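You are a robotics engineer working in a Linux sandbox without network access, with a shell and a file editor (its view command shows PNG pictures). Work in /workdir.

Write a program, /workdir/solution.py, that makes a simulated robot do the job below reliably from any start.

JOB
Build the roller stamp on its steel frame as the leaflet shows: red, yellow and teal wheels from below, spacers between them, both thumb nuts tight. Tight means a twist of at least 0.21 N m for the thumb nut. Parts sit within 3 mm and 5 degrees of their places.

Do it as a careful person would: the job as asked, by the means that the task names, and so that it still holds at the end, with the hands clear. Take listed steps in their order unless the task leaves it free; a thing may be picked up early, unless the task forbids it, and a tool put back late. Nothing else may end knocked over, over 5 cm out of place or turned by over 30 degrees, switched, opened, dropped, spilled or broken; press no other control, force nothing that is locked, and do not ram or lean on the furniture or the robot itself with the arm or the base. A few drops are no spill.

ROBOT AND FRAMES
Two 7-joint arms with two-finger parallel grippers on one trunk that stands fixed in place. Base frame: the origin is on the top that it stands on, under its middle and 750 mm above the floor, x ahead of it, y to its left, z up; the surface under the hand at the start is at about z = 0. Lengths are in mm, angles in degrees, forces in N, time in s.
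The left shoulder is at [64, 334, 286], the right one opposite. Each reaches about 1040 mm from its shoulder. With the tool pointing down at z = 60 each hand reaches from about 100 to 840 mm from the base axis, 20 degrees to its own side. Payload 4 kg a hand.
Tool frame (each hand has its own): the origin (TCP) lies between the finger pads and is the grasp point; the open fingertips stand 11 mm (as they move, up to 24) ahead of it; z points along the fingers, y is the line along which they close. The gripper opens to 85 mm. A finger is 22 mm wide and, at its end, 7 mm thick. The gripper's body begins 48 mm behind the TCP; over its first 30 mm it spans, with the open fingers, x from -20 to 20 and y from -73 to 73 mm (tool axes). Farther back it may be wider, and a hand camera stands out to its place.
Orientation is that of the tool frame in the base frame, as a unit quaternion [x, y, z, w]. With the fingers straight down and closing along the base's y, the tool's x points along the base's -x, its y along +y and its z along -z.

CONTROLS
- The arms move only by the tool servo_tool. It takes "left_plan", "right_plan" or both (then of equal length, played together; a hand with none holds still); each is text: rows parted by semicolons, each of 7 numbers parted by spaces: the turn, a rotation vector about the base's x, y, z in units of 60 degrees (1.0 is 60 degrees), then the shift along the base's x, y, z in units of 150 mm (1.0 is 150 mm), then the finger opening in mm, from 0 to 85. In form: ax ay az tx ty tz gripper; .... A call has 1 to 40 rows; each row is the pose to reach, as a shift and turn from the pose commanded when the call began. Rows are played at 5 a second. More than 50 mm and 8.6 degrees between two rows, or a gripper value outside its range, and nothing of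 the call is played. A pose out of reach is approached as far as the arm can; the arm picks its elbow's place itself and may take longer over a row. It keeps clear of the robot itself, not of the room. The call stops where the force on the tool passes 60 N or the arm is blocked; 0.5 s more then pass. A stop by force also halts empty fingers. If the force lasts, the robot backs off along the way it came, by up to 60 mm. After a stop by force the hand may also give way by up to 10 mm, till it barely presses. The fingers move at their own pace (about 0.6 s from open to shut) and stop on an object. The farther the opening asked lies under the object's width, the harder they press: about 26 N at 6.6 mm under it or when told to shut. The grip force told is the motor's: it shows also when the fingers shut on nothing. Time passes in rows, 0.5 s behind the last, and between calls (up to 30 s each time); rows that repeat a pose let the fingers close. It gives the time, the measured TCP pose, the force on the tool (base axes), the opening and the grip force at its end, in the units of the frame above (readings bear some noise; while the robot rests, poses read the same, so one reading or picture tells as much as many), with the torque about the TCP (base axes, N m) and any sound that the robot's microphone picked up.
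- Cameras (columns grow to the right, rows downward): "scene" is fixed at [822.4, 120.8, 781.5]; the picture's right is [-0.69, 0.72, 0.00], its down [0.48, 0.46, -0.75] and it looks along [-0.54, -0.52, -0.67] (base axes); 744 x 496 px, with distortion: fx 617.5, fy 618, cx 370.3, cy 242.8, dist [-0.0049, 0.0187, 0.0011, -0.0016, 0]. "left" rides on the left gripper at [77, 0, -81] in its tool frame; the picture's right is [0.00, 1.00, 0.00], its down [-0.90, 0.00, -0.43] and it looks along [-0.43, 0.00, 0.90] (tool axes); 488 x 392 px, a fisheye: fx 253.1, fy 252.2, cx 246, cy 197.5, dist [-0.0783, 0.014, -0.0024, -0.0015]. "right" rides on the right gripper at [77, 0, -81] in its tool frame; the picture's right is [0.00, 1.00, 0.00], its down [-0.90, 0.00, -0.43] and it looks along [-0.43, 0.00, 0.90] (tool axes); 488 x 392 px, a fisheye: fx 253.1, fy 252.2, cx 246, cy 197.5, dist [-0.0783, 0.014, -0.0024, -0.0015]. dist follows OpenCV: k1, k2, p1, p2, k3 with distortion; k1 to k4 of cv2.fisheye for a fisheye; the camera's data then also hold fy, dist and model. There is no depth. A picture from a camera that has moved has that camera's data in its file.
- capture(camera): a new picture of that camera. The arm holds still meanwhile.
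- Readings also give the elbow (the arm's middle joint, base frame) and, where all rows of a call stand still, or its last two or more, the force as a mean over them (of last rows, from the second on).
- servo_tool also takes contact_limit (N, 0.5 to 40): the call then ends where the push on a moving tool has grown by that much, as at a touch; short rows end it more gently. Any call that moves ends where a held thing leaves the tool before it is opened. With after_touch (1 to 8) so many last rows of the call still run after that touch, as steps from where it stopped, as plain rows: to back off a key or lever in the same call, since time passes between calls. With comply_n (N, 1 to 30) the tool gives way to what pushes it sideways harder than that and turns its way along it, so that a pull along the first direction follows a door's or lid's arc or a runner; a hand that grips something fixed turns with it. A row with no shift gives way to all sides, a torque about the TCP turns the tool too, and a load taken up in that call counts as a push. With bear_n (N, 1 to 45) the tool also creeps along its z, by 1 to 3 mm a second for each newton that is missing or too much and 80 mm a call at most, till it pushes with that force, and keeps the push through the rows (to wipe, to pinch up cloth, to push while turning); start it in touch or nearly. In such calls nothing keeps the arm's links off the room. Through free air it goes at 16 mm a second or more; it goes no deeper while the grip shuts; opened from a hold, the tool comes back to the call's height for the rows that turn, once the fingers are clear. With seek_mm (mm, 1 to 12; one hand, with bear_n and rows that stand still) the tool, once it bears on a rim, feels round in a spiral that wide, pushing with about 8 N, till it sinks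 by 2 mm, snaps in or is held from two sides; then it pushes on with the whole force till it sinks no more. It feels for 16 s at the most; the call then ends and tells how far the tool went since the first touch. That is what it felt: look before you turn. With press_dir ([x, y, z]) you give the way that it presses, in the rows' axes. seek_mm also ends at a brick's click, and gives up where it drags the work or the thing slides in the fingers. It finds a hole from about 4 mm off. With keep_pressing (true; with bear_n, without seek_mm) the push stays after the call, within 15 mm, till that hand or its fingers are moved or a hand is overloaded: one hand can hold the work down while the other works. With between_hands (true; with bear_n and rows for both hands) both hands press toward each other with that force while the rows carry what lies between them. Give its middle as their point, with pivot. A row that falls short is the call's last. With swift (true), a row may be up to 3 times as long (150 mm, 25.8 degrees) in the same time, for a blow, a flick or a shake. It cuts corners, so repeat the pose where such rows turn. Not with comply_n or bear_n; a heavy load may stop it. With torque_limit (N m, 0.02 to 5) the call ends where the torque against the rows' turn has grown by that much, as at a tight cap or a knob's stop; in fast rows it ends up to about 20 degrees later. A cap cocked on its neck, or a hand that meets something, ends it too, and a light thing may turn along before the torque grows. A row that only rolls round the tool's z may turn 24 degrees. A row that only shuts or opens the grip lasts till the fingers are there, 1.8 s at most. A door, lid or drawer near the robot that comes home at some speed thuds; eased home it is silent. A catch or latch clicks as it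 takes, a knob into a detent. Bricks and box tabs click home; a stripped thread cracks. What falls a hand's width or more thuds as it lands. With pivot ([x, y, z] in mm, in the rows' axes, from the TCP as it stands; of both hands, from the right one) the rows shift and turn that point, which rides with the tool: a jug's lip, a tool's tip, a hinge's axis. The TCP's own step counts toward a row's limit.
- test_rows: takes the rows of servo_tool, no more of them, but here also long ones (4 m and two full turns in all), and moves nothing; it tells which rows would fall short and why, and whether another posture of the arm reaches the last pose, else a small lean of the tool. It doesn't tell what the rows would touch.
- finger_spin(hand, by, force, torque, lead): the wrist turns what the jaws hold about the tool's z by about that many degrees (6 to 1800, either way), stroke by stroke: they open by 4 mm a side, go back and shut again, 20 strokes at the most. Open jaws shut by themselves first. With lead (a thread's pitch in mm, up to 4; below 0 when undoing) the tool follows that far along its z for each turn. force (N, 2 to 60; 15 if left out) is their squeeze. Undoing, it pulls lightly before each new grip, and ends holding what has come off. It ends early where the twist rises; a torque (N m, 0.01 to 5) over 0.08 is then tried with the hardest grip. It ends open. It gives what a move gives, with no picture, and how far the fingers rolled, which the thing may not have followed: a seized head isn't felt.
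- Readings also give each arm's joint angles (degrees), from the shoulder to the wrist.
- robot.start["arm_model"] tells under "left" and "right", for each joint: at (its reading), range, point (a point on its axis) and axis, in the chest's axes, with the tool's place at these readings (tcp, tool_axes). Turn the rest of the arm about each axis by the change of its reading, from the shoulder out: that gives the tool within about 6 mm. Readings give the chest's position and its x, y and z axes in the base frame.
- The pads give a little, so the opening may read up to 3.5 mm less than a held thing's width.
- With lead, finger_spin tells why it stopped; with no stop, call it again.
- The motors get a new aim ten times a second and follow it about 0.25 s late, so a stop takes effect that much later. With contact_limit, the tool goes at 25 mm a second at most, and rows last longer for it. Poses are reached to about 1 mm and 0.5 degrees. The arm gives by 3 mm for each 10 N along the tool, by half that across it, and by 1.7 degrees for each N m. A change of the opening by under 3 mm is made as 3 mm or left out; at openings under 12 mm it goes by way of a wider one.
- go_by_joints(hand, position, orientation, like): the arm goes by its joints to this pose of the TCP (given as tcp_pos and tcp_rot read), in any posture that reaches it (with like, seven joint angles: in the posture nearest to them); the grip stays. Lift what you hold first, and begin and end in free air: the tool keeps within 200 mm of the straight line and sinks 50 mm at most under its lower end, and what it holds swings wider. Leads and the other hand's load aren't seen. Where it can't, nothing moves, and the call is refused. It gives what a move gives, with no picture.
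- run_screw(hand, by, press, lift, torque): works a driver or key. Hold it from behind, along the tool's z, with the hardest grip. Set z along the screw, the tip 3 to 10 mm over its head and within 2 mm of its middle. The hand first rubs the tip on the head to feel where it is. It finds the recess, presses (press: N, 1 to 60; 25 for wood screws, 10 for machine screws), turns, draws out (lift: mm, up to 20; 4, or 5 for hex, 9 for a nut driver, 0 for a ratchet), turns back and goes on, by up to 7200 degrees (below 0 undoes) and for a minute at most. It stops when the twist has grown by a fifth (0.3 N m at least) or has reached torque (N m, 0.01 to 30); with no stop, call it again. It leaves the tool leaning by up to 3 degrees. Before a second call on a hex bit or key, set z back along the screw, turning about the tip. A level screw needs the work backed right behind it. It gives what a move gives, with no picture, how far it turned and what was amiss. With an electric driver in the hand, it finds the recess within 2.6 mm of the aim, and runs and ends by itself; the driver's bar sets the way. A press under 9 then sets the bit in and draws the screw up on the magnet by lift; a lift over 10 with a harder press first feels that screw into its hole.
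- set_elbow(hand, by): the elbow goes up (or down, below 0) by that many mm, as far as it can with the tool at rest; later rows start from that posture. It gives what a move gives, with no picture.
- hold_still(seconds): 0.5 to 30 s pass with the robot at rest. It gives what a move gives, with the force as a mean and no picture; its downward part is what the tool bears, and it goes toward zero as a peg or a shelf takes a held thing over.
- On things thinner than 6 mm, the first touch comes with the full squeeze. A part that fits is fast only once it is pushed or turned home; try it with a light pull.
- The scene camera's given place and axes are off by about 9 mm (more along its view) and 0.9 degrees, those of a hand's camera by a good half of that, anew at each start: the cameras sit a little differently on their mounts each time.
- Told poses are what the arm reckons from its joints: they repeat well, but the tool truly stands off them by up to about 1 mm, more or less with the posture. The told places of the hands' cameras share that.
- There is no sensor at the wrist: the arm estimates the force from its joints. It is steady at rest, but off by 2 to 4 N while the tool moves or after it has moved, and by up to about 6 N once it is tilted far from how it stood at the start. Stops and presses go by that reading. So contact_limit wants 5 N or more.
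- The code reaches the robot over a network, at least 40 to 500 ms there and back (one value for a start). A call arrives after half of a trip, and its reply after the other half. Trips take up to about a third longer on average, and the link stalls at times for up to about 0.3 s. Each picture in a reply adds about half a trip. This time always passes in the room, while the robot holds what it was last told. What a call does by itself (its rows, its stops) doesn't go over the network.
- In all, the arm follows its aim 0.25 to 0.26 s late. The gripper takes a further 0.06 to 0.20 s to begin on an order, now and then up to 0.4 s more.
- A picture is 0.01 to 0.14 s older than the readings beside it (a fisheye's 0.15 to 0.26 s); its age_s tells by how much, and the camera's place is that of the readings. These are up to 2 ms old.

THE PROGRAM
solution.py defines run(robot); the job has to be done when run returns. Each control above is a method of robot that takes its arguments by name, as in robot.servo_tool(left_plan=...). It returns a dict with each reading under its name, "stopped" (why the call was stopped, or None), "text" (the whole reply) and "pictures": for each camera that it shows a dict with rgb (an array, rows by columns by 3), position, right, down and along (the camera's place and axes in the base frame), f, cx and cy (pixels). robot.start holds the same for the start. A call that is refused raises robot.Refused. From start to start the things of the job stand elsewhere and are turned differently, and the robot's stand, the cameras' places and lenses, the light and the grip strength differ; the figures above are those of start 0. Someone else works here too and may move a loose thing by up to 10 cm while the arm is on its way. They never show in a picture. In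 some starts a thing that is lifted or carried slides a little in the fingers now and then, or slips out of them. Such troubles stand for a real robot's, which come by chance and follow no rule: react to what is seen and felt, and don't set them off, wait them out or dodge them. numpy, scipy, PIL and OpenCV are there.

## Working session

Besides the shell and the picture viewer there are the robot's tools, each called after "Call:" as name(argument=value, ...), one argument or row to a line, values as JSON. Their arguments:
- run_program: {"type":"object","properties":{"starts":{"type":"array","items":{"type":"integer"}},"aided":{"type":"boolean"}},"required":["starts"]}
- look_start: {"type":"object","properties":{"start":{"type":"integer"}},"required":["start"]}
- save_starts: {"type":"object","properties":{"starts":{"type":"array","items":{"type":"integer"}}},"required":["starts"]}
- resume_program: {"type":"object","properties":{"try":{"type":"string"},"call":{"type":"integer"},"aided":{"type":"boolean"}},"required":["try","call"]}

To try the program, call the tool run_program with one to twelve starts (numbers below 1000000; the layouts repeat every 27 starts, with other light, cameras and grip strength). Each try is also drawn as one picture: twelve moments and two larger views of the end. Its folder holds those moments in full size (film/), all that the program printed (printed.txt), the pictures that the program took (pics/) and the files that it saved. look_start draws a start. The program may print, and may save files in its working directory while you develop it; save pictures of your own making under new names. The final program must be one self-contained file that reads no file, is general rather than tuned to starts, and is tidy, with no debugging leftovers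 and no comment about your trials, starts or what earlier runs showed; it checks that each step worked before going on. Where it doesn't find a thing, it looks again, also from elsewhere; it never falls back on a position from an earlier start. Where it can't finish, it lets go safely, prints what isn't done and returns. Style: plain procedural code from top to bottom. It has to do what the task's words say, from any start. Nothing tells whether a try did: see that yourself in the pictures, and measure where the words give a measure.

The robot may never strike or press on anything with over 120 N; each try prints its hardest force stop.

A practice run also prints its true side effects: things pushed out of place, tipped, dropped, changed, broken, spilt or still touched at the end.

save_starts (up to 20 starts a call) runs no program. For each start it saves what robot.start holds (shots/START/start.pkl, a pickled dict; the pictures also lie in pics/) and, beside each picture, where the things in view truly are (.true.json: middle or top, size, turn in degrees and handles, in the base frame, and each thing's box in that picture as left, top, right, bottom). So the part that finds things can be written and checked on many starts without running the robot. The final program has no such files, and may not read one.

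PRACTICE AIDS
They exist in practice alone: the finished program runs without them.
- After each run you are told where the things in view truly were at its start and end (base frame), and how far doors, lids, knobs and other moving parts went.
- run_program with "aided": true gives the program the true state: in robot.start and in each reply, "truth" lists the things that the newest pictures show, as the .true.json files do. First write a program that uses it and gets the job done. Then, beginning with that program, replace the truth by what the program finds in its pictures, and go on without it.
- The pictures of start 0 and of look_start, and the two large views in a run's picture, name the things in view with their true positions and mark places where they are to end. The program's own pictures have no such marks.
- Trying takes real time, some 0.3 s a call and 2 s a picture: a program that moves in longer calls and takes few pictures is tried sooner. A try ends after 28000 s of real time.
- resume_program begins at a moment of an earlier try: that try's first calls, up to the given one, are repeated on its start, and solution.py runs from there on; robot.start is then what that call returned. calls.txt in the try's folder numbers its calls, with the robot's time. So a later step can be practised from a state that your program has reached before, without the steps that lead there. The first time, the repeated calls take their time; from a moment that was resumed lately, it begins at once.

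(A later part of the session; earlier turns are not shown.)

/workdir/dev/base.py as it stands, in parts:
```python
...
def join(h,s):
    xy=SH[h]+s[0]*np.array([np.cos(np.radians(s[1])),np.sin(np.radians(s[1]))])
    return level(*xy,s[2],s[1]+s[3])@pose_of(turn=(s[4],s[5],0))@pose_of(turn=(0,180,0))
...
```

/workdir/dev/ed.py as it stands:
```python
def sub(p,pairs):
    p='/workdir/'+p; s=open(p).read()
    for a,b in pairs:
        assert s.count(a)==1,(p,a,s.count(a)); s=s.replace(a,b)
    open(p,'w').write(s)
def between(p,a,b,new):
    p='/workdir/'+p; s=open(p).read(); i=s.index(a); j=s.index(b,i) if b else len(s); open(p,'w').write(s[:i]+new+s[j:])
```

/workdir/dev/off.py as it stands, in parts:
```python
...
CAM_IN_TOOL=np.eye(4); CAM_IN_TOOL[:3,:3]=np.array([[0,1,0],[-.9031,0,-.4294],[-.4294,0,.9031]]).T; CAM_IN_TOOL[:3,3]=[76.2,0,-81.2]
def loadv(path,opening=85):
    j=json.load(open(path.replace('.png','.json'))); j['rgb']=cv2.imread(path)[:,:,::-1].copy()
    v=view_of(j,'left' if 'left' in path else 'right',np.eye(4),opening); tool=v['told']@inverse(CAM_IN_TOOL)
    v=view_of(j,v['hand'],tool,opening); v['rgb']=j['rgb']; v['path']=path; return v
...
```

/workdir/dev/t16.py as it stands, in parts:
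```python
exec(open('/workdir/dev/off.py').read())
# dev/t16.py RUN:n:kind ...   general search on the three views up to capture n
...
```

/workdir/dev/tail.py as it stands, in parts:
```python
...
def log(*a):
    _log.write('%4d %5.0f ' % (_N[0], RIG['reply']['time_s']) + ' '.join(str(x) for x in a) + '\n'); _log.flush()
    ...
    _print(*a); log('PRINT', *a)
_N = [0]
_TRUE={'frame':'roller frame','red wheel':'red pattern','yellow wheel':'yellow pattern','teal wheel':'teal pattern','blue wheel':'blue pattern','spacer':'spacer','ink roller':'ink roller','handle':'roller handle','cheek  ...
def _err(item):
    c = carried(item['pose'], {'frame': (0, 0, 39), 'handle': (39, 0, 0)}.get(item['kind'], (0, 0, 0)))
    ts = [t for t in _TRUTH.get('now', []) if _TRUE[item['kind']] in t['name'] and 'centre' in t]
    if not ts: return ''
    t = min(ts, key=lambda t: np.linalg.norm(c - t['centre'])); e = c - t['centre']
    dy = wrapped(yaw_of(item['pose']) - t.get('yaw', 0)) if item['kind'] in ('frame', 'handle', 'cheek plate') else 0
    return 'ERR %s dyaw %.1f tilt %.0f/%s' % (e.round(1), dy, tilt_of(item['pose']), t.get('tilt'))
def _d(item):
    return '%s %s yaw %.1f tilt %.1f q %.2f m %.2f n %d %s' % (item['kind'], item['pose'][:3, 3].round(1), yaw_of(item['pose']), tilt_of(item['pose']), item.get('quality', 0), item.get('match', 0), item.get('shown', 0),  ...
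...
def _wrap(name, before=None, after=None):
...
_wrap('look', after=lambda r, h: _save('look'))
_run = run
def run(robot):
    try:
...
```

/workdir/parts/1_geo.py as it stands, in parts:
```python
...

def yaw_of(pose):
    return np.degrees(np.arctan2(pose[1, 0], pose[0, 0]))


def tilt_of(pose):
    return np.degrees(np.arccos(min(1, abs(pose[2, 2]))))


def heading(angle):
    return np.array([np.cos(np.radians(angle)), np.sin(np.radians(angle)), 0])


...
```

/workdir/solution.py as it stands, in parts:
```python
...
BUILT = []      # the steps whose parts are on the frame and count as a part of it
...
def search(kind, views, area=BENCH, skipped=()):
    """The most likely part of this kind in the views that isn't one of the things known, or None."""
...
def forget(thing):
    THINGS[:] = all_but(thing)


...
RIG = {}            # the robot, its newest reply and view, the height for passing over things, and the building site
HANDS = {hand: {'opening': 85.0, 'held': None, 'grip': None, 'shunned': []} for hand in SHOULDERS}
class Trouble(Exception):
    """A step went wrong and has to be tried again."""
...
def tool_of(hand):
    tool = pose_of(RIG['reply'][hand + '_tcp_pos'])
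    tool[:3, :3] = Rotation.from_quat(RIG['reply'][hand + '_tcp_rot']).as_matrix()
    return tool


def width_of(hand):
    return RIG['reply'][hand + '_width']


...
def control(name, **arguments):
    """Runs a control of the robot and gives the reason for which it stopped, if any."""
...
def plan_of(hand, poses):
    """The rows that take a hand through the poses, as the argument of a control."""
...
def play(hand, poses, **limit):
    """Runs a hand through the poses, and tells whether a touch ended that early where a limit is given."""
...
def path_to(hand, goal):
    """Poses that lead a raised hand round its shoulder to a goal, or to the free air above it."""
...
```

```bash
cd /workdir && cat > /tmp/e2.py <<'EOF'
exec(open('/workdir/dev/ed.py').read())
between('parts/1_geo.py','def yaw_of','def heading','')
H='''
def yaw_of(pose):
    return np.degrees(np.arctan2(pose[1, 0], pose[0, 0]))
def tilt_of(pose):
    return np.degrees(np.arccos(min(1, abs(pose[2, 2]))))
'''
sub('dev/tail.py',[("_N = [0]\n","_N = [0]"+H),
("_run = run\n",'''_CH = {'left': -1, 'done': Counter()}
def _arm(r, p, m):
    if '_CHAOS' not in globals() or not r: return
    rnd = _CH.setdefault('rnd', np.random.default_rng(int(abs(RIG['robot'].start['left_tcp_pos'][0]) * 10 + abs(RIG['robot'].start['pictures']['scene']['position'][0]) * 1000)))
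    key = (p['kind'], len(BUILT)); _CH['left'] = -1
    if _CH['done'][key] or rnd.random() > _CHAOS.get(p['kind'], _CHAOS['*']): return
    _CH['done'][key] += 1; _CH['left'] = int(rnd.choice(4, p=_CHAOS['where']))
    if _CH['left'] == 0: _drop(m['hand'])
def _drop(h):
    p = HANDS[h]['held']; log('DROP', p['kind'], _CH['left'], p['pose'][:3, 3].round()); _CH['left'] = -1
    HANDS[h]['opening'] = min(85, width_of(h) + 5); control('servo_tool', **plan_of(h, [tool_of(h)]))
    HANDS[h]['opening'] = 0; control('servo_tool', **plan_of(h, [tool_of(h)]))
    forget(p); HANDS[h]['held'] = None
    raise Trouble('a part slipped out of the fingers')
_wrap('take', after=_arm)
_swing = swing
def swing(h, goal):
    if HANDS[h]['held'] is not None and _CH['left'] == 1:
        poses = path_to(h, goal); play(h, poses[:1 + int(_CH['rnd'].random() * len(poses))]); _drop(h)
    _swing(h, goal)
    if HANDS[h]['held'] is not None and _CH['left'] > 1:
        if _CH['left'] == 2 or _CH.get('second'): _CH['second'] = False; _drop(h)
        _CH['second'] = True
_wrap('search_tumbled', after=lambda r, k, v: log('  tumbled', r and _d(r), r and _err(r)))
_run = run
''')])
sub('dev/off.py',[("def loadv",H[1:]+"def loadv")])
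sub('dev/mk',[("python3 -m pyflakes","""[ "$1" = chaos ] && echo "tighten_nuts = lambda *a: True; _CHAOS = ${2:-{'*': 1.0, 'where': [0.4, 0.25, 0.2, 0.15]\\}}" >> solution.py
python3 -m pyflakes""")])
sub('dev/ev',[("        elif w[2]=='PUT'","        elif w[2]=='DROP': out.append('%s:DROP%s'%(n,re.search(r' (\\d) \\[',l[12:]).group(1)))\n        elif w[2]=='tumbled' and w[3]!='None': out.append('%s:tumbled %s'%(n,re.search(r'tilt \\S+ q \\S+',l).group(0)))\n        elif w[2]=='PUT'"),
("' '.join(w[3:]).replace('Trying again: ','')","' '.join(w[3:]).replace('Trying again: ','').replace('a part slipped out of the fingers','slip')[:70]")])
EOF
python3 /tmp/e2.py; dev/mk chaos; tail -3 solution.py; grep -h "slipped" -B1 runs/02[3-7]*/log.txt | grep "left the" | cut -c1-260 | head -5
```

```text
        import traceback; log(traceback.format_exc()); _print(traceback.format_exc()[-300:])
    log('END real', round(_time.time() - _T0), 'cpu', round(_time.process_time()))
tighten_nuts = lambda *a: True; _CHAOS = {'*': 1.0, 'where': [0.4, 0.25, 0.2, 0.15]}
 322   507    . servo_tool left {} [371.5, -337.0, 126.1] F [1.7, 0.8, 1.4] w 0.0 Q [61, 59, -4, 45, -4, 63, 27] stopped in row 3 (left hand): the held thing left the tool; the commanded pose is now the  
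 269   406    . servo_tool right {} [343.8, -516.7, 152.8] F [0.5, -3.2, 0.3] w 5.1 Q [-50, 19, -21, 118, 10, 45, -14] stopped in row 16 (right hand): the held thing left the tool; the commanded pose is now th 
 354   524    . servo_tool right {} [178.7, -93.2, 109.6] F [0.5, -0.4, -2.0] w 0.0 Q [15, 30, -64, 134, 42, 41, -36] stopped in row 5 (right hand): the held thing left the tool; the commanded pose is now the 
 313   572    . servo_tool right {} [289.2, -119.0, 121.4] F [-0.5, 0.3, -1.3] w 0.0 Q [14, 22, -36, 126, 21, 38, -140] stopped in row 6 (right hand): the held thing left the tool; the commanded pose is now the heard: thud
 269   397    . servo_tool right {} [282.9, 32.7, 154.0] F [-1.5, 1.1, -1.2] w 0.0 Q [37, 29, -30, 103, 18, 52, -75] stopped in row 6 (right hand): the held thing left the tool; the commanded pose is now the 
```

Call:
run_program(
  starts=[54,55,56,57,58,59,60,61,62,63,64,65],
  aided=true,
)

```text
start 54: the program ran to its end; ended at 1542 s after 749 calls; force stops 0; side effects: none; picture: runs/029_start54/film.png
truly, at the start (base frame, mm): roller frame middle [168.0, -327.0, 39.0], turned 84.0 degrees; red pattern wheel middle [224.0, -563.0, 14.0], turned -7.0 degrees; yellow pattern wheel middle [150.0, -674.0, 14.0], turned 68.0 degrees; teal pattern wheel middle [238.0, -662.0, 14.0], turned 18.0 degrees; spacer middle [327.0, -668.0, 13.0], turned -82.0 degrees; spacer middle [319.0, -607.0, 13.0], turned -82.0 degrees; ink roller middle [329.0, -562.0, 35.0], turned 26.0 degrees; roller handle middle [257.0, -232.0, 27.0], turned -97.0 degrees; cheek plate middle [145.0, -95.0, 20.0], turned 92.0 degrees; thumb nut middle [315.0, -128.0, 15.0], turned -88.0 degrees; thumb nut middle [318.0, -29.0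, 15.0], turned 2.0 degrees; blue pattern wheel middle [137.0, -575.0, 14.0], turned 18.0 degrees; leaflet middle [-63.0, -690.0, 133.0], turned 84.0 degrees; wheel board middle [231.0, -613.0, 4.0], turned 98.0 degrees; handle board middle [225.0, -91.0, 9.0], turned 92.0 degrees
truly, at the end (base frame, mm): roller frame middle [325.0, -343.0, 39.0], turned 81.0 degrees; red pattern wheel middle [317.0, -396.0, 11.0], turned 62.0 degrees; yellow pattern wheel middle [317.0, -395.0, 32.0], turned 156.0 degrees; teal pattern wheel middle [316.0, -396.0, 53.0], turned 5.0 degrees; ink roller middle [323.0, -356.0, 32.0], turned -77.0 degrees; roller handle middle [338.0, -263.0, 32.0], turned 81.0 degrees; cheek plate middle [323.0, -399.0, 83.0], turned 81.0 degrees; thumb nut middle [315.0, -128.0, 15.0], turned -88.0 degrees; thumb nut middle [318.0, -29.0, 15.0], turned 2.0 degrees; wheel board middle [231.0, -613.0, 4.0], turned 98.0 degrees; blue pattern wheel middle [137.0, -575.0, 14.0], turned 18.0 degrees; leaflet middle [-67.0, -688.0, 133.0], turned 85.0 degrees; napkin middle [159.0, 188.0, 20.0], its own corners [[187.0, 268.0, 0.0], [286.0, 162.0, 0.0], [122.0, 57.0, 0.0], [19.0, 144.0, 0.0]], 36% lying open
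Trying again: a part slipped out of the fingers
Trying again: a part slipped out of the fingers
Trying again: a part slipped out of the fingers
Trying again: a part slipped out of the fingers
Trying again: a part slipped out of the fingers
Trying again: a part slipped out of the fingers
Trying again: a part slipped out of the fingers
Trying again: a part slipped out of the fingers
Trying again: a part slipped out of the fingers
Trying again: the handle is not to be seen where it was
Trying again: a part slipped out of the fingers
Trying again: no hand can take the cheek plate
Trying again: no hand can take the cheek plate
Trying again: no hand can take the cheek plate
Trying again: no hand can take the cheek plate
Trying again: no hand can take the cheek plate
Trying again: no hand can take the cheek plate
Trying again: no hand can take the cheek plate
Trying again: no hand can take the cheek plate
Trying again: no hand can take the cheek plate
Trying again: no hand can take the cheek plate
Trying again: no hand can take the cheek plate
Trying again: no hand can take the cheek plate
Trying again: no hand can take the cheek plate
Giving up, as it keeps going wrong. Not done: put on the cheek plate, put on the thumb nut, put on the thumb nut, tighten the thumb nuts

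start 55: the program ran to its end; ended at 1233 s after 631 calls; force stops 0; side effects: none; picture: runs/029_start55/film.png
truly, at the start (base frame, mm): roller frame middle [207.0, -381.0, 39.0], turned 96.0 degrees; red pattern wheel middle [222.0, -547.0, 14.0], turned -8.0 degrees; yellow pattern wheel middle [108.0, -639.0, 14.0], turned 47.0 degrees; teal pattern wheel middle [194.0, -659.0, 14.0], turned -3.0 degrees; spacer middle [260.0, -704.0, 13.0], turned -42.0 degrees; spacer middle [290.0, -635.0, 13.0], turned -103.0 degrees; ink roller middle [305.0, -569.0, 35.0], turned -103.0 degrees; roller handle middle [187.0, -134.0, 35.0], turned -97.0 degrees; cheek plate middle [121.0, -86.0, 20.0], turned 87.0 degrees; thumb nut middle [289.0, -119.0, 15.0], turned -105.0 degrees; thumb nut middle [290.0, -54.0, 15.0], turned -93.0 degrees; leaflet middle [-87.0, -656.0, 133.0], turned 85.0 degrees; blue pattern wheel middle [130.0, -542.0, 14.0], turned -3.0 degrees; wheel board middle [205.0, -610.0, 4.0], turned 77.0 degrees
truly, at the end (base frame, mm): roller frame middle [326.0, -344.0, 39.0], turned 90.0 degrees; red pattern wheel middle [326.0, -398.0, 11.0], turned 160.0 degrees; yellow pattern wheel middle [326.0, -398.0, 32.0], turned 56.0 degrees; teal pattern wheel middle [326.0, -398.0, 53.0], turned 131.0 degrees; ink roller middle [326.0, -357.0, 32.0], turned 109.0 degrees; roller handle middle [327.0, -263.0, 32.0], turned 90.0 degrees; cheek plate middle [272.0, -343.0, 3.0], turned 89.0 degrees; thumb nut middle [289.0, -119.0, 15.0], turned -105.0 degrees; thumb nut middle [290.0, -54.0, 15.0], turned -93.0 degrees; wheel board middle [205.0, -610.0, 4.0], turned 77.0 degrees; blue pattern wheel middle [130.0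, -542.0, 14.0], turned -3.0 degrees; leaflet middle [-87.0, -656.0, 133.0], turned 85.0 degrees; napkin middle [159.0, 188.0, 20.0], its own corners [[187.0, 268.0, 0.0], [286.0, 162.0, 0.0], [122.0, 57.0, 0.0], [19.0, 144.0, 0.0]], 36% lying open
Trying again: a part slipped out of the fingers
Trying again: a part slipped out of the fingers
Trying again: a part slipped out of the fingers
Trying again: the spacer is not to be seen where it was
Trying again: a part slipped out of the fingers
Trying again: a part slipped out of the fingers
Trying again: a part slipped out of the fingers
Trying again: a part slipped out of the fingers
Trying again: a part slipped out of the fingers
Trying again: a part slipped out of the fingers
Trying again: no hand can take the cheek plate
Trying again: no hand can take the cheek plate
Trying again: no hand can take the cheek plate
Trying again: no hand can take the cheek plate
Trying again: no hand can take the cheek plate
Trying again: no hand can take the cheek plate
Trying again: no hand can take the cheek plate
Trying again: no hand can take the cheek plate
Trying again: no hand can take the cheek plate
Trying again: no hand can take the cheek plate
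Trying again: no hand can take the cheek plate
Trying again: no hand can take the cheek plate
Trying again: no hand can take the cheek plate
Giving up, as it keeps going wrong. Not done: put on the cheek plate, put on the thumb nut, put on the thumb nut, tighten the thumb nuts

start 56: the program ran to its end; ended at 1307 s after 810 calls; force stops 0; side effects: none; picture: runs/029_start56/film.png
truly, at the start (base frame, mm): roller frame middle [228.0, -360.0, 39.0], turned 101.0 degrees; red pattern wheel middle [199.0, -607.0, 14.0], turned -142.0 degrees; yellow pattern wheel middle [133.0, -704.0, 14.0], turned 68.0 degrees; teal pattern wheel middle [220.0, -692.0, 14.0], turned 18.0 degrees; spacer middle [297.0, -678.0, 13.0], turned -113.0 degrees; spacer middle [301.0, -636.0, 13.0], turned -82.0 degrees; ink roller middle [291.0, -568.0, 35.0], turned -82.0 degrees; roller handle middle [94.0, -189.0, 27.0], turned 95.0 degrees; cheek plate middle [142.0, -88.0, 20.0], turned 88.0 degrees; thumb nut middle [290.0, -129.0, 15.0], turned 72.0 degrees; thumb nut middle [311.0, -52.0, 15.0], turned -92.0 degrees; blue pattern wheel middle [119.0, -605.0, 14.0], turned 18.0 degrees; wheel board middle [213.0, -642.0, 4.0], turned 98.0 degrees; leaflet middle [-125.0, -606.0, 133.0], turned 98.0 degrees; handle board middle [222.0, -90.0, 9.0], turned 88.0 degrees
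truly, at the end (base frame, mm): roller frame middle [328.0, -340.0, 39.0], turned 88.0 degrees; red pattern wheel middle [326.0, -394.0, 11.0], turned 1.0 degrees; yellow pattern wheel middle [327.0, -394.0, 32.0], turned -153.0 degrees; teal pattern wheel middle [326.0, -394.0, 53.0], turned 69.0 degrees; ink roller middle [327.0, -353.0, 32.0], turned -114.0 degrees; roller handle middle [331.0, -260.0, 32.0], turned 88.0 degrees; cheek plate middle [328.0, -340.0, 62.0], turned 88.0 degrees; thumb nut middle [330.0, -282.0, 80.0], turned 110.0 degrees; thumb nut middle [327.0, -394.0, 80.0], turned 97.0 degrees; ink dauber middle [367.0, 430.0, 26.0], turned -90.0 degrees; square printing block middle [300.0, 425.0, 23.0], turned -86.0 degrees; wheel board middle [213.0, -642.0, 4.0], turned 98.0 degrees; violet fabric ink bottle middle [230.0, 428.0, 31.0], turned 80.0 degrees; blue pattern wheel middle [119.0, -605.0, 14.0], turned 18.0 degrees; round printing block middle [160.0, 430.0, 23.0], turned -90.0 degrees; green fabric ink bottle middle [92.0, 425.0, 31.0], turned 80.0 degrees
Trying again: a part slipped out of the fingers
Trying again: a part slipped out of the fingers
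Trying again: a part slipped out of the fingers
Trying again: a part slipped out of the fingers
Trying again: a part slipped out of the fingers
Trying again: a part slipped out of the fingers
Trying again: a part slipped out of the fingers
Trying again: a part slipped out of the fingers
Trying again: a part slipped out of the fingers
Trying again: a part slipped out of the fingers
Trying again: a part slipped out of the fingers
The roller stamp is built and both thumb nuts are tight.

start 57: the program ran to its end; ended at 875 s after 501 calls; force stops 0; side effects: roller inker on the floor; picture: runs/029_start57/film.png
truly, at the start (base frame, mm): roller frame middle [223.0, -334.0, 39.0], turned 114.0 degrees; red pattern wheel middle [216.0, -521.0, 14.0], turned -9.0 degrees; yellow pattern wheel middle [127.0, -627.0, 14.0], turned -3.0 degrees; teal pattern wheel middle [227.0, -640.0, 14.0], turned 11.0 degrees; spacer middle [315.0, -630.0, 13.0], turned -84.0 degrees; spacer middle [309.0, -568.0, 13.0], turned -84.0 degrees; ink roller middle [303.0, -501.0, 35.0], turned -84.0 degrees; roller handle middle [241.0, -164.0, 35.0], turned 78.0 degrees; cheek plate middle [149.0, -107.0, 20.0], turned 87.0 degrees; thumb nut middle [315.0, -155.0, 15.0], turned -93.0 degrees; thumb nut middle [318.0, -75.0, 15.0], turned -93.0 degrees; wheel board middle [221.0, -571.0, 4.0], turned 96.0 degrees; blue pattern wheel middle [129.0, -530.0, 14.0], turned 16.0 degrees; leaflet middle [-142.0, -627.0, 133.0], turned 80.0 degrees; handle board middle [229.0, -110.0, 9.0], turned 87.0 degrees
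truly, at the end (base frame, mm): roller frame middle [325.0, -344.0, 39.0], turned 90.0 degrees; red pattern wheel middle [325.0, -398.0, 11.0], turned 102.0 degrees; yellow pattern wheel middle [324.0, -398.0, 32.0], turned -118.0 degrees; teal pattern wheel middle [325.0, -398.0, 53.0], turned -143.0 degrees; ink roller middle [442.0, -536.0, -737.0], turned 67.0 degrees; roller handle middle [241.0, -164.0, 35.0], turned 78.0 degrees; cheek plate middle [149.0, -107.0, 20.0], turned 87.0 degrees; thumb nut middle [315.0, -155.0, 15.0], turned -93.0 degrees; thumb nut middle [318.0, -75.0, 15.0], turned -93.0 degrees; wheel board middle [221.0, -571.0, 4.0], turned 96.0 degrees; blue pattern wheel middle [129.0, -530.0, 14.0], turned 16.0 degrees; napkin middle [159.0, 188.0, 20.0], its own corners [[187.0, 268.0, 0.0], [286.0, 162.0, 0.0], [122.0, 57.0, 0.0], [19.0, 144.0, 0.0]], 36% lying open; leaflet middle [-142.0, -627.0, 133.0], turned 80.0 degrees
Trying again: a part slipped out of the fingers
Trying again: a part slipped out of the fingers
Trying again: a part slipped out of the fingers
Trying again: a part slipped out of the fingers
Trying again: the spacer is not to be seen where it was
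Trying again: a part slipped out of the fingers
Trying again: a part slipped out of the fingers
Trying again: a part slipped out of the fingers
Giving up, as there is no ink roller to be seen. Not done: put on the ink roller, put on the handle, put on the cheek plate, put on the thumb nut, put on the thumb nut, tighten the thumb nuts

start 58: the program ran to its end; ended at 1032 s after 542 calls; force stops 0; side effects: none; picture: runs/029_start58/film.png
truly, at the start (base frame, mm): roller frame middle [160.0, -346.0, 39.0], turned 87.0 degrees; red pattern wheel middle [229.0, -588.0, 14.0], turned 1.0 degrees; yellow pattern wheel middle [164.0, -690.0, 14.0], turned 123.0 degrees; teal pattern wheel middle [257.0, -684.0, 14.0], turned 26.0 degrees; spacer middle [338.0, -661.0, 13.0], turned 75.0 degrees; spacer middle [329.0, -618.0, 13.0], turned -74.0 degrees; ink roller middle [317.0, -563.0, 35.0], turned 141.0 degrees; roller handle middle [260.0, -118.0, 35.0], turned 74.0 degrees; cheek plate middle [179.0, -94.0, 20.0], turned 74.0 degrees; thumb nut middle [329.0, -179.0, 15.0], turned -106.0 degrees; thumb nut middle [351.0, -102.0, 15.0], turned -106.0 degrees; wheel board middle [243.0, -636.0, 4.0], turned 106.0 degrees; blue pattern wheel middle [144.0, -613.0, 14.0], turned 26.0 degrees; leaflet middle [-127.0, -693.0, 133.0], turned 98.0 degrees; handle board middle [255.0, -116.0, 9.0], turned 74.0 degrees
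truly, at the end (base frame, mm): roller frame middle [326.0, -369.0, 39.0], turned 91.0 degrees; red pattern wheel middle [327.0, -423.0, 11.0], turned 92.0 degrees; yellow pattern wheel middle [327.0, -423.0, 32.0], turned -69.0 degrees; teal pattern wheel middle [257.0, -684.0, 14.0], turned 26.0 degrees; spacer middle [339.0, -476.0, 11.0], turned 54.0 degrees; ink roller middle [317.0, -563.0, 35.0], turned 141.0 degrees; roller handle middle [260.0, -118.0, 35.0], turned 74.0 degrees; cheek plate middle [179.0, -94.0, 20.0], turned 74.0 degrees; thumb nut middle [329.0, -179.0, 15.0], turned -106.0 degrees; thumb nut middle [351.0, -102.0, 15.0], turned -106.0 degrees; ink dauber middle [367.0, 430.0, 26.0], turned -90.0 degrees; square printing block middle [300.0, 425.0, 23.0], turned -86.0 degrees; wheel board middle [243.0, -636.0, 4.0], turned 106.0 degrees; violet fabric ink bottle middle [230.0, 428.0, 31.0], turned 80.0 degrees; blue pattern wheel middle [144.0, -613.0, 14.0], turned 26.0 degrees; round printing block middle [160.0, 430.0, 23.0], turned -90.0 degrees
Trying again: a part slipped out of the fingers
Trying again: a part slipped out of the fingers
Trying again: a part slipped out of the fingers
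Trying again: a part slipped out of the fingers
Trying again: a part slipped out of the fingers
Trying again: the spacer is not to be seen where it was
Trying again: the spacer is not to be seen where it was
Trying again: the spacer is not to be seen where it was
Trying again: the spacer is not to be seen where it was
Trying again: the spacer is not to be seen where it was
Giving up, as it keeps going wrong. Not done: put on the spacer, put on the teal wheel, put on the ink roller, put on the handle, put on the cheek plate, put on the thumb nut, put on the thumb nut, tighten the thumb nuts

start 59: the program ran to its end; ended at 1772 s after 822 calls; force stops 0; side effects: none; picture: runs/029_start59/film.png
truly, at the start (base frame, mm): roller frame middle [180.0, -341.0, 39.0], turned 59.0 degrees; red pattern wheel middle [258.0, -515.0, 14.0], turned 157.0 degrees; yellow pattern wheel middle [156.0, -602.0, 14.0], turned 57.0 degrees; teal pattern wheel middle [244.0, -606.0, 14.0], turned 7.0 degrees; spacer middle [331.0, -629.0, 13.0], turned -93.0 degrees; spacer middle [347.0, -573.0, 13.0], turned -157.0 degrees; ink roller middle [342.0, -524.0, 35.0], turned 170.0 degrees; roller handle middle [337.0, -209.0, 27.0], turned -1.0 degrees; cheek plate middle [185.0, -77.0, 20.0], turned 92.0 degrees; thumb nut middle [354.0, -112.0, 15.0], turned -88.0 degrees; thumb nut middle [362.0, -25.0, 15.0], turned -84.0 degrees; leaflet middle [-70.0, -671.0, 133.0], turned 83.0 degrees; wheel board middle [246.0, -556.0, 4.0], turned 87.0 degrees; blue pattern wheel middle [161.0, -502.0, 14.0], turned 7.0 degrees; handle board middle [265.0, -75.0, 9.0], turned 92.0 degrees
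truly, at the end (base frame, mm): roller frame middle [327.0, -344.0, 39.0], turned 90.0 degrees; red pattern wheel middle [327.0, -398.0, 11.0], turned 165.0 degrees; yellow pattern wheel middle [327.0, -398.0, 32.0], turned -128.0 degrees; teal pattern wheel middle [327.0, -398.0, 53.0], turned 44.0 degrees; ink roller middle [327.0, -357.0, 32.0], turned 68.0 degrees; roller handle middle [326.0, -263.0, 32.0], turned 90.0 degrees; cheek plate middle [327.0, -345.0, 62.0], turned 90.0 degrees; thumb nut middle [248.0, -353.0, 7.0], turned 168.0 degrees; thumb nut middle [362.0, -25.0, 15.0], turned -84.0 degrees; wheel board middle [246.0, -556.0, 4.0], turned 87.0 degrees; round printing block middle [160.0, 430.0, 23.0], turned -90.0 degrees; blue pattern wheel middle [161.0, -502.0, 14.0], turned 7.0 degrees; leaflet middle [-70.0, -671.0, 133.0], turned 83.0 degrees; napkin middle [159.0, 188.0, 20.0], its own corners [[187.0, 268.0, 0.0], [286.0, 162.0, 0.0], [122.0, 57.0, 0.0], [19.0, 144.0, 0.0]], 36% lying open
Trying again: a part slipped out of the fingers
Trying again: a part slipped out of the fingers
Trying again: a part slipped out of the fingers
Trying again: a part slipped out of the fingers
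Trying again: a part slipped out of the fingers
Trying again: a part slipped out of the fingers
Trying again: a part slipped out of the fingers
Trying again: a part slipped out of the fingers
Trying again: a part slipped out of the fingers
Trying again: a part slipped out of the fingers
Trying again: a part slipped out of the fingers
Trying again: no hand can take the thumb nut
Trying again: no hand can take the thumb nut
Trying again: no hand can take the thumb nut
Trying again: no hand can take the thumb nut
Trying again: no hand can take the thumb nut
Trying again: no hand can take the thumb nut
Trying again: no hand can take the thumb nut
Trying again: no hand can take the thumb nut
Trying again: no hand can take the thumb nut
Trying again: no hand can take the thumb nut
Trying again: no hand can take the thumb nut
Trying again: no hand can take the thumb nut
Trying again: no hand can take the thumb nut
Giving up, as it keeps going wrong. Not done: put on the thumb nut, put on the thumb nut, tighten the thumb nuts

start 60: the program ran to its end; ended at 1895 s after 1008 calls; force stops 0; side effects: none; picture: runs/029_start60/film.png
truly, at the start (base frame, mm): roller frame middle [180.0, -350.0, 39.0], turned 70.0 degrees; red pattern wheel middle [246.0, -533.0, 14.0], turned 0.0 degrees; yellow pattern wheel middle [186.0, -652.0, 14.0], turned 75.0 degrees; teal pattern wheel middle [271.0, -630.0, 14.0], turned 25.0 degrees; spacer middle [361.0, -625.0, 13.0], turned -75.0 degrees; spacer middle [331.0, -574.0, 13.0], turned -102.0 degrees; ink roller middle [328.0, -499.0, 35.0], turned -75.0 degrees; roller handle middle [253.0, -212.0, 27.0], turned -6.0 degrees; cheek plate middle [159.0, -76.0, 20.0], turned 88.0 degrees; thumb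 nut middle [309.0, -111.0, 15.0], turned -91.0 degrees; thumb nut middle [328.0, -41.0, 15.0], turned -92.0 degrees; wheel board middle [258.0, -581.0, 4.0], turned 105.0 degrees; handle board middle [239.0, -78.0, 9.0], turned 88.0 degrees; blue pattern wheel middle [160.0, -555.0, 14.0], turned 25.0 degrees
truly, at the end (base frame, mm): roller frame middle [327.0, -345.0, 39.0], turned 90.0 degrees; red pattern wheel middle [327.0, -400.0, 11.0], turned 116.0 degrees; yellow pattern wheel middle [327.0, -399.0, 32.0], turned -88.0 degrees; teal pattern wheel middle [327.0, -399.0, 53.0], turned -108.0 degrees; spacer middle [327.0, -399.0, 42.0], turned -63.0 degrees; spacer middle [327.0, -399.0, 21.0], turned -83.0 degrees; ink roller middle [327.0, -359.0, 32.0], turned -68.0 degrees; roller handle middle [329.0, -265.0, 32.0], turned 89.0 degrees; cheek plate middle [327.0, -346.0, 62.0], turned 90.0 degrees; thumb nut middle [303.0, -264.0, 9.0], turned 31.0 degrees; thumb nut middle [328.0, -41.0, 15.0], turned -92.0 degrees; ink dauber middle [367.0, 430.0, 26.0], turned -90.0 degrees; square printing block middle [300.0, 425.0, 23.0], turned -86.0 degrees; violet fabric ink bottle middle [230.0, 428.0, 31.0], turned 80.0 degrees; wheel board middle [258.0, -581.0, 4.0], turned 105.0 degrees; blue pattern wheel middle [160.0, -555.0, 14.0], turned 25.0 degrees
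Trying again: a part slipped out of the fingers
Trying again: a part slipped out of the fingers
Trying again: a part slipped out of the fingers
Trying again: a part slipped out of the fingers
Trying again: a part slipped out of the fingers
Trying again: the yellow wheel is not to be seen where it was
Trying again: the yellow wheel is not to be seen where it was
Trying again: the yellow wheel is not to be seen where it was
Trying again: the yellow wheel is not to be seen where it was
Trying again: a part slipped out of the fingers
Trying again: a part slipped out of the fingers
Trying again: a part slipped out of the fingers
Trying again: a part slipped out of the fingers
Trying again: a part slipped out of the fingers
Trying again: a part slipped out of the fingers
Trying again: no hand can take the thumb nut
Trying again: no hand can take the thumb nut
Trying again: no hand can take the thumb nut
Trying again: no hand can take the thumb nut
Trying again: no hand can take the thumb nut
Trying again: no hand can take the thumb nut
Trying again: no hand can take the thumb nut
Trying again: no hand can take the thumb nut
Trying again: no hand can take the thumb nut
Trying again: no hand can take the thumb nut
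Trying again: no hand can take the thumb nut
Trying again: no hand can take the thumb nut
Trying again: no hand can take the thumb nut
Giving up, as it keeps going wrong. Not done: put on the thumb nut, put on the thumb nut, tighten the thumb nuts

start 61: the program ran to its end; ended at 1474 s after 747 calls; force stops 0; side effects: none; picture: runs/029_start61/film.png
truly, at the start (base frame, mm): roller frame middle [177.0, -355.0, 39.0], turned 109.0 degrees; red pattern wheel middle [220.0, -510.0, 14.0], turned -15.0 degrees; yellow pattern wheel middle [119.0, -622.0, 14.0], turned -162.0 degrees; teal pattern wheel middle [208.0, -605.0, 14.0], turned 159.0 degrees; spacer middle [309.0, -627.0, 13.0], turned -90.0 degrees; spacer middle [308.0, -565.0, 13.0], turned -90.0 degrees; ink roller middle [308.0, -497.0, 35.0], turned -90.0 degrees; roller handle middle [361.0, -200.0, 27.0], turned -97.0 degrees; cheek plate middle [142.0, -90.0, 20.0], turned 84.0 degrees; thumb nut middle [305.0, -137.0, 15.0], turned 4.0 degrees; thumb nut middle [313.0, -67.0, 15.0], turned -96.0 degrees; wheel board middle [220.0, -560.0, 4.0], turned 90.0 degrees; blue pattern wheel middle [132.0, -510.0, 14.0], turned 10.0 degrees; leaflet middle [-119.0, -580.0, 133.0], turned 87.0 degrees; handle board middle [222.0, -98.0, 9.0], turned 84.0 degrees
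truly, at the end (base frame, mm): roller frame middle [324.0, -341.0, 39.0], turned 90.0 degrees; red pattern wheel middle [324.0, -395.0, 11.0], turned 51.0 degrees; yellow pattern wheel middle [324.0, -394.0, 32.0], turned 90.0 degrees; teal pattern wheel middle [324.0, -395.0, 53.0], turned -45.0 degrees; spacer middle [324.0, -394.0, 42.0], turned 120.0 degrees; spacer middle [324.0, -394.0, 21.0], turned -61.0 degrees; ink roller middle [323.0, -354.0, 32.0], turned -158.0 degrees; roller handle middle [324.0, -260.0, 32.0], turned 90.0 degrees; cheek plate middle [270.0, -220.0, 10.0], turned 88.0 degrees; thumb nut middle [305.0, -137.0, 15.0], turned 3.0 degrees; thumb nut middle [313.0, -67.0, 15.0], turned -96.0 degrees; ink dauber middle [367.0, 430.0, 26.0], turned -90.0 degrees; square printing block middle [300.0, 425.0, 23.0], turned -86.0 degrees; violet fabric ink bottle middle [230.0, 428.0, 31.0], turned 80.0 degrees; wheel board middle [220.0, -560.0, 4.0], turned 90.0 degrees; round printing block middle [160.0, 430.0, 23.0], turned -90.0 degrees
Trying again: a part slipped out of the fingers
Trying again: a part slipped out of the fingers
Trying again: a part slipped out of the fingers
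Trying again: a part slipped out of the fingers
Trying again: a part slipped out of the fingers
Trying again: a part slipped out of the fingers
Trying again: a part slipped out of the fingers
Trying again: a part slipped out of the fingers
Trying again: a part slipped out of the fingers
Trying again: a part slipped out of the fingers
Trying again: the right arm fell short of its aim
Trying again: a part slipped out of the fingers
Trying again: no hand can take the cheek plate
Trying again: no hand can take the cheek plate
Trying again: no hand can take the cheek plate
Trying again: no hand can take the cheek plate
Trying again: no hand can take the cheek plate
Trying again: no hand can take the cheek plate
Trying again: no hand can take the cheek plate
Trying again: no hand can take the cheek plate
Trying again: no hand can take the cheek plate
Trying again: no hand can take the cheek plate
Trying again: no hand can take the cheek plate
Trying again: no hand can take the cheek plate
Trying again: no hand can take the cheek plate
Giving up, as it keeps going wrong. Not done: put on the cheek plate, put on the thumb nut, put on the thumb nut, tighten the thumb nuts

start 62: the program ran to its end; ended at 1864 s after 1034 calls; force stops 0; side effects: none; picture: runs/029_start62/film.png
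truly, at the start (base frame, mm): roller frame middle [195.0, -349.0, 39.0], turned 87.0 degrees; red pattern wheel middle [238.0, -550.0, 14.0], turned -6.0 degrees; yellow pattern wheel middle [166.0, -663.0, 14.0], turned 69.0 degrees; teal pattern wheel middle [253.0, -649.0, 14.0], turned 19.0 degrees; spacer middle [343.0, -653.0, 13.0], turned -81.0 degrees; spacer middle [333.0, -592.0, 13.0], turned -81.0 degrees; ink roller middle [316.0, -539.0, 35.0], turned 130.0 degrees; roller handle middle [81.0, -186.0, 14.0], turned -98.0 degrees; cheek plate middle [181.0, -81.0, 20.0], turned 84.0 degrees; thumb nut middle [335.0, -129.0, 15.0], turned -117.0 degrees; thumb nut middle [352.0, -59.0, 15.0], turned -96.0 degrees; wheel board middle [246.0, -600.0, 4.0], turned 99.0 degrees; blue pattern wheel middle [151.0, -564.0, 14.0], turned 19.0 degrees; leaflet middle [-136.0, -622.0, 133.0], turned 80.0 degrees; handle board middle [260.0, -89.0, 9.0], turned 84.0 degrees
truly, at the end (base frame, mm): roller frame middle [325.0, -345.0, 39.0], turned 90.0 degrees; red pattern wheel middle [325.0, -399.0, 11.0], turned -132.0 degrees; yellow pattern wheel middle [325.0, -399.0, 32.0], turned 164.0 degrees; teal pattern wheel middle [325.0, -399.0, 53.0], turned -139.0 degrees; ink roller middle [325.0, -358.0, 32.0], turned 3.0 degrees; roller handle middle [326.0, -264.0, 32.0], turned 89.0 degrees; cheek plate middle [324.0, -345.0, 62.0], turned 90.0 degrees; thumb nut middle [325.0, -287.0, 80.0], turned 36.0 degrees; thumb nut middle [399.0, -102.0, 13.0], turned 101.0 degrees; wheel board middle [246.0, -600.0, 4.0], turned 99.0 degrees; blue pattern wheel middle [151.0, -564.0, 14.0], turned 19.0 degrees; napkin middle [159.0, 188.0, 20.0], its own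 corners [[187.0, 268.0, 0.0], [286.0, 162.0, 0.0], [122.0, 57.0, 0.0], [19.0, 144.0, 0.0]], 36% lying open; leaflet middle [-136.0, -622.0, 133.0], turned 80.0 degrees
Trying again: a part slipped out of the fingers
Trying again: a part slipped out of the fingers
Trying again: a part slipped out of the fingers
Trying again: a part slipped out of the fingers
Trying again: a part slipped out of the fingers
Trying again: the spacer is not to be seen where it was
Trying again: the spacer is not to be seen where it was
Trying again: a part slipped out of the fingers
Trying again: a part slipped out of the fingers
Trying again: a part slipped out of the fingers
Trying again: a part slipped out of the fingers
Trying again: a part slipped out of the fingers
Trying again: the thumb nut did not stay where it was put
Trying again: a part slipped out of the fingers
Trying again: no hand can take the thumb nut
Trying again: no hand can take the thumb nut
Trying again: no hand can take the thumb nut
Trying again: no hand can take the thumb nut
Trying again: no hand can take the thumb nut
Trying again: no hand can take the thumb nut
Trying again: no hand can take the thumb nut
Trying again: no hand can take the thumb nut
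Trying again: no hand can take the thumb nut
Trying again: no hand can take the thumb nut
Trying again: no hand can take the thumb nut
Trying again: no hand can take the thumb nut
Trying again: no hand can take the thumb nut
Giving up, as it keeps going wrong. Not done: put on the thumb nut, tighten the thumb nuts

start 63: the program ran to its end; ended at 720 s after 440 calls; force stops 0; side effects: roller teal is still touched; picture: runs/029_start63/film.png
truly, at the start (base frame, mm): roller frame middle [179.0, -354.0, 39.0], turned 107.0 degrees; red pattern wheel middle [255.0, -575.0, 14.0], turned -38.0 degrees; yellow pattern wheel middle [134.0, -632.0, 14.0], turned 37.0 degrees; teal pattern wheel middle [215.0, -667.0, 14.0], turned -13.0 degrees; spacer middle [289.0, -718.0, 13.0], turned -113.0 degrees; spacer middle [313.0, -661.0, 13.0], turned -113.0 degrees; ink roller middle [340.0, -598.0, 35.0], turned -113.0 degrees; roller handle middle [261.0, -155.0, 35.0], turned -87.0 degrees; cheek plate middle [182.0, -88.0, 20.0], turned 79.0 degrees; thumb nut middle [339.0, -160.0, 15.0], turned -101.0 degrees; thumb nut middle [368.0, -94.0, 15.0], turned -19.0 degrees; leaflet middle [-68.0, -624.0, 133.0], turned 88.0 degrees; blue pattern wheel middle [174.0, -540.0, 14.0], turned -13.0 degrees; wheel board middle [235.0, -621.0, 4.0], turned 67.0 degrees; handle board middle [260.0, -103.0, 9.0], turned 79.0 degrees
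truly, at the end (base frame, mm): roller frame middle [324.0, -350.0, 39.0], turned 82.0 degrees; red pattern wheel middle [317.0, -404.0, 11.0], turned 73.0 degrees; yellow pattern wheel middle [316.0, -403.0, 32.0], turned 124.0 degrees; teal pattern wheel middle [56.0, -220.0, 103.0], turned -166.0 degrees; spacer middle [317.0, -403.0, 42.0], turned -35.0 degrees; spacer middle [317.0, -403.0, 21.0], turned -45.0 degrees; ink roller middle [340.0, -598.0, 35.0], turned -113.0 degrees; roller handle middle [261.0, -155.0, 35.0], turned -87.0 degrees; cheek plate middle [182.0, -88.0, 20.0], turned 79.0 degrees; thumb nut middle [339.0, -160.0, 15.0], turned -101.0 degrees; thumb nut middle [368.0, -94.0, 15.0], turned -19.0 degrees; leaflet middle [-179.0, -135.0, 133.0], turned 90.0 degrees; handle board middle [260.0, -103.0, 9.0], turned 79.0 degrees; wheel board middle [235.0, -621.0, 4.0], turned 67.0 degrees; blue pattern wheel middle [174.0, -540.0, 14.0], turned -13.0 degrees; leaflet middle [-68.0, -624.0, 133.0], turned 88.0 degrees
Trying again: a part slipped out of the fingers
Trying again: a part slipped out of the fingers
Trying again: the red wheel is not to be seen where it was
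Trying again: a part slipped out of the fingers
Trying again: a part slipped out of the fingers
Trying again: a part slipped out of the fingers
Trying again: a part slipped out of the fingers
Trying again: a part slipped out of the fingers
Trying again: the left arm fell short of its aim
Trying again: the left arm fell short of its aim
Trying again: the left arm fell short of its aim
Trying again: the left arm fell short of its aim
Trying again: the left arm fell short of its aim
Trying again: the left arm fell short of its aim
Trying again: the robot refused a move (row 1 steps farther than a row can; nothing moved)
Trying again: the left arm fell short of its aim
Trying again: the left arm fell short of its aim
Trying again: the left arm fell short of its aim
Trying again: the left arm fell short of its aim
Trying again: the left arm fell short of its aim
Trying again: the left arm fell short of its aim
Giving up, as it keeps going wrong. Not done: put on the teal wheel, put on the ink roller, put on the handle, put on the cheek plate, put on the thumb nut, put on the thumb nut, tighten the thumb nuts
The hands could not be taken away: the left arm fell short of its aim

start 64: the program ran to its end; ended at 1426 s after 754 calls; force stops 0; side effects: none; picture: runs/029_start64/film.png
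truly, at the start (base frame, mm): roller frame middle [216.0, -358.0, 39.0], turned 79.0 degrees; red pattern wheel middle [292.0, -513.0, 14.0], turned -48.0 degrees; yellow pattern wheel middle [190.0, -620.0, 14.0], turned 62.0 degrees; teal pattern wheel middle [278.0, -617.0, 14.0], turned 12.0 degrees; spacer middle [366.0, -631.0, 13.0], turned -88.0 degrees; spacer middle [364.0, -569.0, 13.0], turned -88.0 degrees; ink roller middle [361.0, -501.0, 35.0], turned -88.0 degrees; roller handle middle [235.0, -174.0, 35.0], turned 91.0 degrees; cheek plate middle [174.0, -120.0, 20.0], turned 90.0 degrees; thumb nut middle [361.0, -172.0, 15.0], turned -115.0 degrees; thumb nut middle [349.0, -95.0, 15.0], turned -162.0 degrees; wheel board middle [276.0, -567.0, 4.0], turned 92.0 degrees; blue pattern wheel middle [186.0, -520.0, 14.0], turned 12.0 degrees; handle board middle [254.0, -121.0, 9.0], turned 90.0 degrees
truly, at the end (base frame, mm): roller frame middle [326.0, -368.0, 39.0], turned 87.0 degrees; red pattern wheel middle [324.0, -422.0, 11.0], turned -127.0 degrees; yellow pattern wheel middle [323.0, -422.0, 32.0], turned -59.0 degrees; teal pattern wheel middle [324.0, -422.0, 53.0], turned -128.0 degrees; ink roller middle [326.0, -381.0, 32.0], turned 19.0 degrees; roller handle middle [330.0, -286.0, 32.0], turned 87.0 degrees; cheek plate middle [327.0, -367.0, 62.0], turned 87.0 degrees; thumb nut middle [329.0, -310.0, 80.0], turned 38.0 degrees; thumb nut middle [323.0, -422.0, 80.0], turned -161.0 degrees; ink dauber middle [367.0, 430.0, 26.0], turned -90.0 degrees; square printing block middle [300.0, 425.0, 23.0], turned -86.0 degrees; violet fabric ink bottle middle [230.0, 428.0, 31.0], turned 80.0 degrees; wheel board middle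 [276.0, -567.0, 4.0], turned 92.0 degrees; blue pattern wheel middle [186.0, -520.0, 14.0], turned 12.0 degrees; round printing block middle [160.0, 430.0, 23.0], turned -90.0 degrees; leaflet middle [-66.0, -680.0, 133.0], turned 108.0 degrees
Trying again: a part slipped out of the fingers
Trying again: a part slipped out of the fingers
Trying again: a part slipped out of the fingers
Trying again: a part slipped out of the fingers
Trying again: a part slipped out of the fingers
Trying again: the spacer is not to be seen where it was
Trying again: no hand can take the spacer
Trying again: a part slipped out of the fingers
Trying again: a part slipped out of the fingers
Trying again: a part slipped out of the fingers
Trying again: a part slipped out of the fingers
Trying again: a part slipped out of the fingers
Trying again: a part slipped out of the fingers
The roller stamp is built and both thumb nuts are tight.

start 65: the program ran to its end; ended at 1104 s after 621 calls; force stops 0; side effects: none; picture: runs/029_start65/film.png
truly, at the start (base frame, mm): roller frame middle [187.0, -309.0, 39.0], turned 62.0 degrees; red pattern wheel middle [261.0, -575.0, 14.0], turned -42.0 degrees; yellow pattern wheel middle [137.0, -623.0, 14.0], turned 33.0 degrees; teal pattern wheel middle [215.0, -664.0, 14.0], turned -17.0 degrees; spacer middle [265.0, -730.0, 13.0], turned 170.0 degrees; spacer middle [314.0, -665.0, 13.0], turned -117.0 degrees; ink roller middle [345.0, -605.0, 35.0], turned -117.0 degrees; roller handle middle [304.0, -226.0, 26.0], turned -70.0 degrees; cheek plate middle [182.0, -91.0, 20.0], turned 97.0 degrees; thumb nut middle [353.0, -111.0, 15.0], turned -83.0 degrees; thumb nut middle [344.0, -32.0, 15.0], turned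 -83.0 degrees; leaflet middle [-136.0, -687.0, 133.0], turned 90.0 degrees; wheel board middle [238.0, -619.0, 4.0], turned 63.0 degrees; blue pattern wheel middle [183.0, -535.0, 14.0], turned -17.0 degrees; handle board middle [261.0, -81.0, 9.0], turned 97.0 degrees
truly, at the end (base frame, mm): roller frame middle [323.0, -344.0, 39.0], turned 90.0 degrees; red pattern wheel middle [323.0, -398.0, 11.0], turned 151.0 degrees; yellow pattern wheel middle [323.0, -397.0, 32.0], turned -86.0 degrees; teal pattern wheel middle [323.0, -397.0, 53.0], turned 110.0 degrees; spacer middle [323.0, -398.0, 42.0], turned -177.0 degrees; spacer middle [323.0, -398.0, 21.0], turned 146.0 degrees; ink roller middle [137.0, -330.0, 13.0], turned 78.0 degrees; roller handle middle [269.0, -58.0, 35.0], turned -90.0 degrees; cheek plate middle [182.0, -91.0, 20.0], turned 97.0 degrees; thumb nut middle [353.0, -111.0, 15.0], turned -83.0 degrees; thumb nut middle [344.0, -32.0, 15.0], turned -83.0 degrees; wheel board middle [238.0, -619.0, 4.0], turned 63.0 degrees; blue pattern wheel middle [183.0, -535.0, 14.0], turned -17.0 degrees; napkin middle [159.0, 188.0, 20.0], its own corners [[187.0, 268.0, 0.0], [286.0, 162.0, 0.0], [122.0, 57.0, 0.0], [19.0, 144.0, 0.0]], 36% lying open; leaflet middle [-136.0, -687.0, 133.0], turned 90.0 degrees
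Trying again: a part slipped out of the fingers
Trying again: a part slipped out of the fingers
Trying again: a part slipped out of the fingers
Trying again: a part slipped out of the fingers
Trying again: the spacer is not to be seen where it was
Trying again: a part slipped out of the fingers
Trying again: a part slipped out of the fingers
Trying again: a part slipped out of the fingers
Trying again: a part slipped out of the fingers
Trying again: no hand can take the ink roller
Trying again: no hand can take the ink roller
Trying again: no hand can take the ink roller
Trying again: no hand can take the ink roller
Trying again: no hand can take the ink roller
Trying again: no hand can take the ink roller
Trying again: no hand can take the ink roller
Trying again: no hand can take the ink roller
Trying again: no hand can take the ink roller
Trying again: no hand can take the ink roller
Trying again: no hand can take the ink roller
Trying again: no hand can take the ink roller
Trying again: no hand can take the ink roller
Giving up, as it keeps going wrong. Not done: put on the ink roller, put on the handle, put on the cheek plate, put on the thumb nut, put on the thumb nut, tighten the thumb nuts
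```

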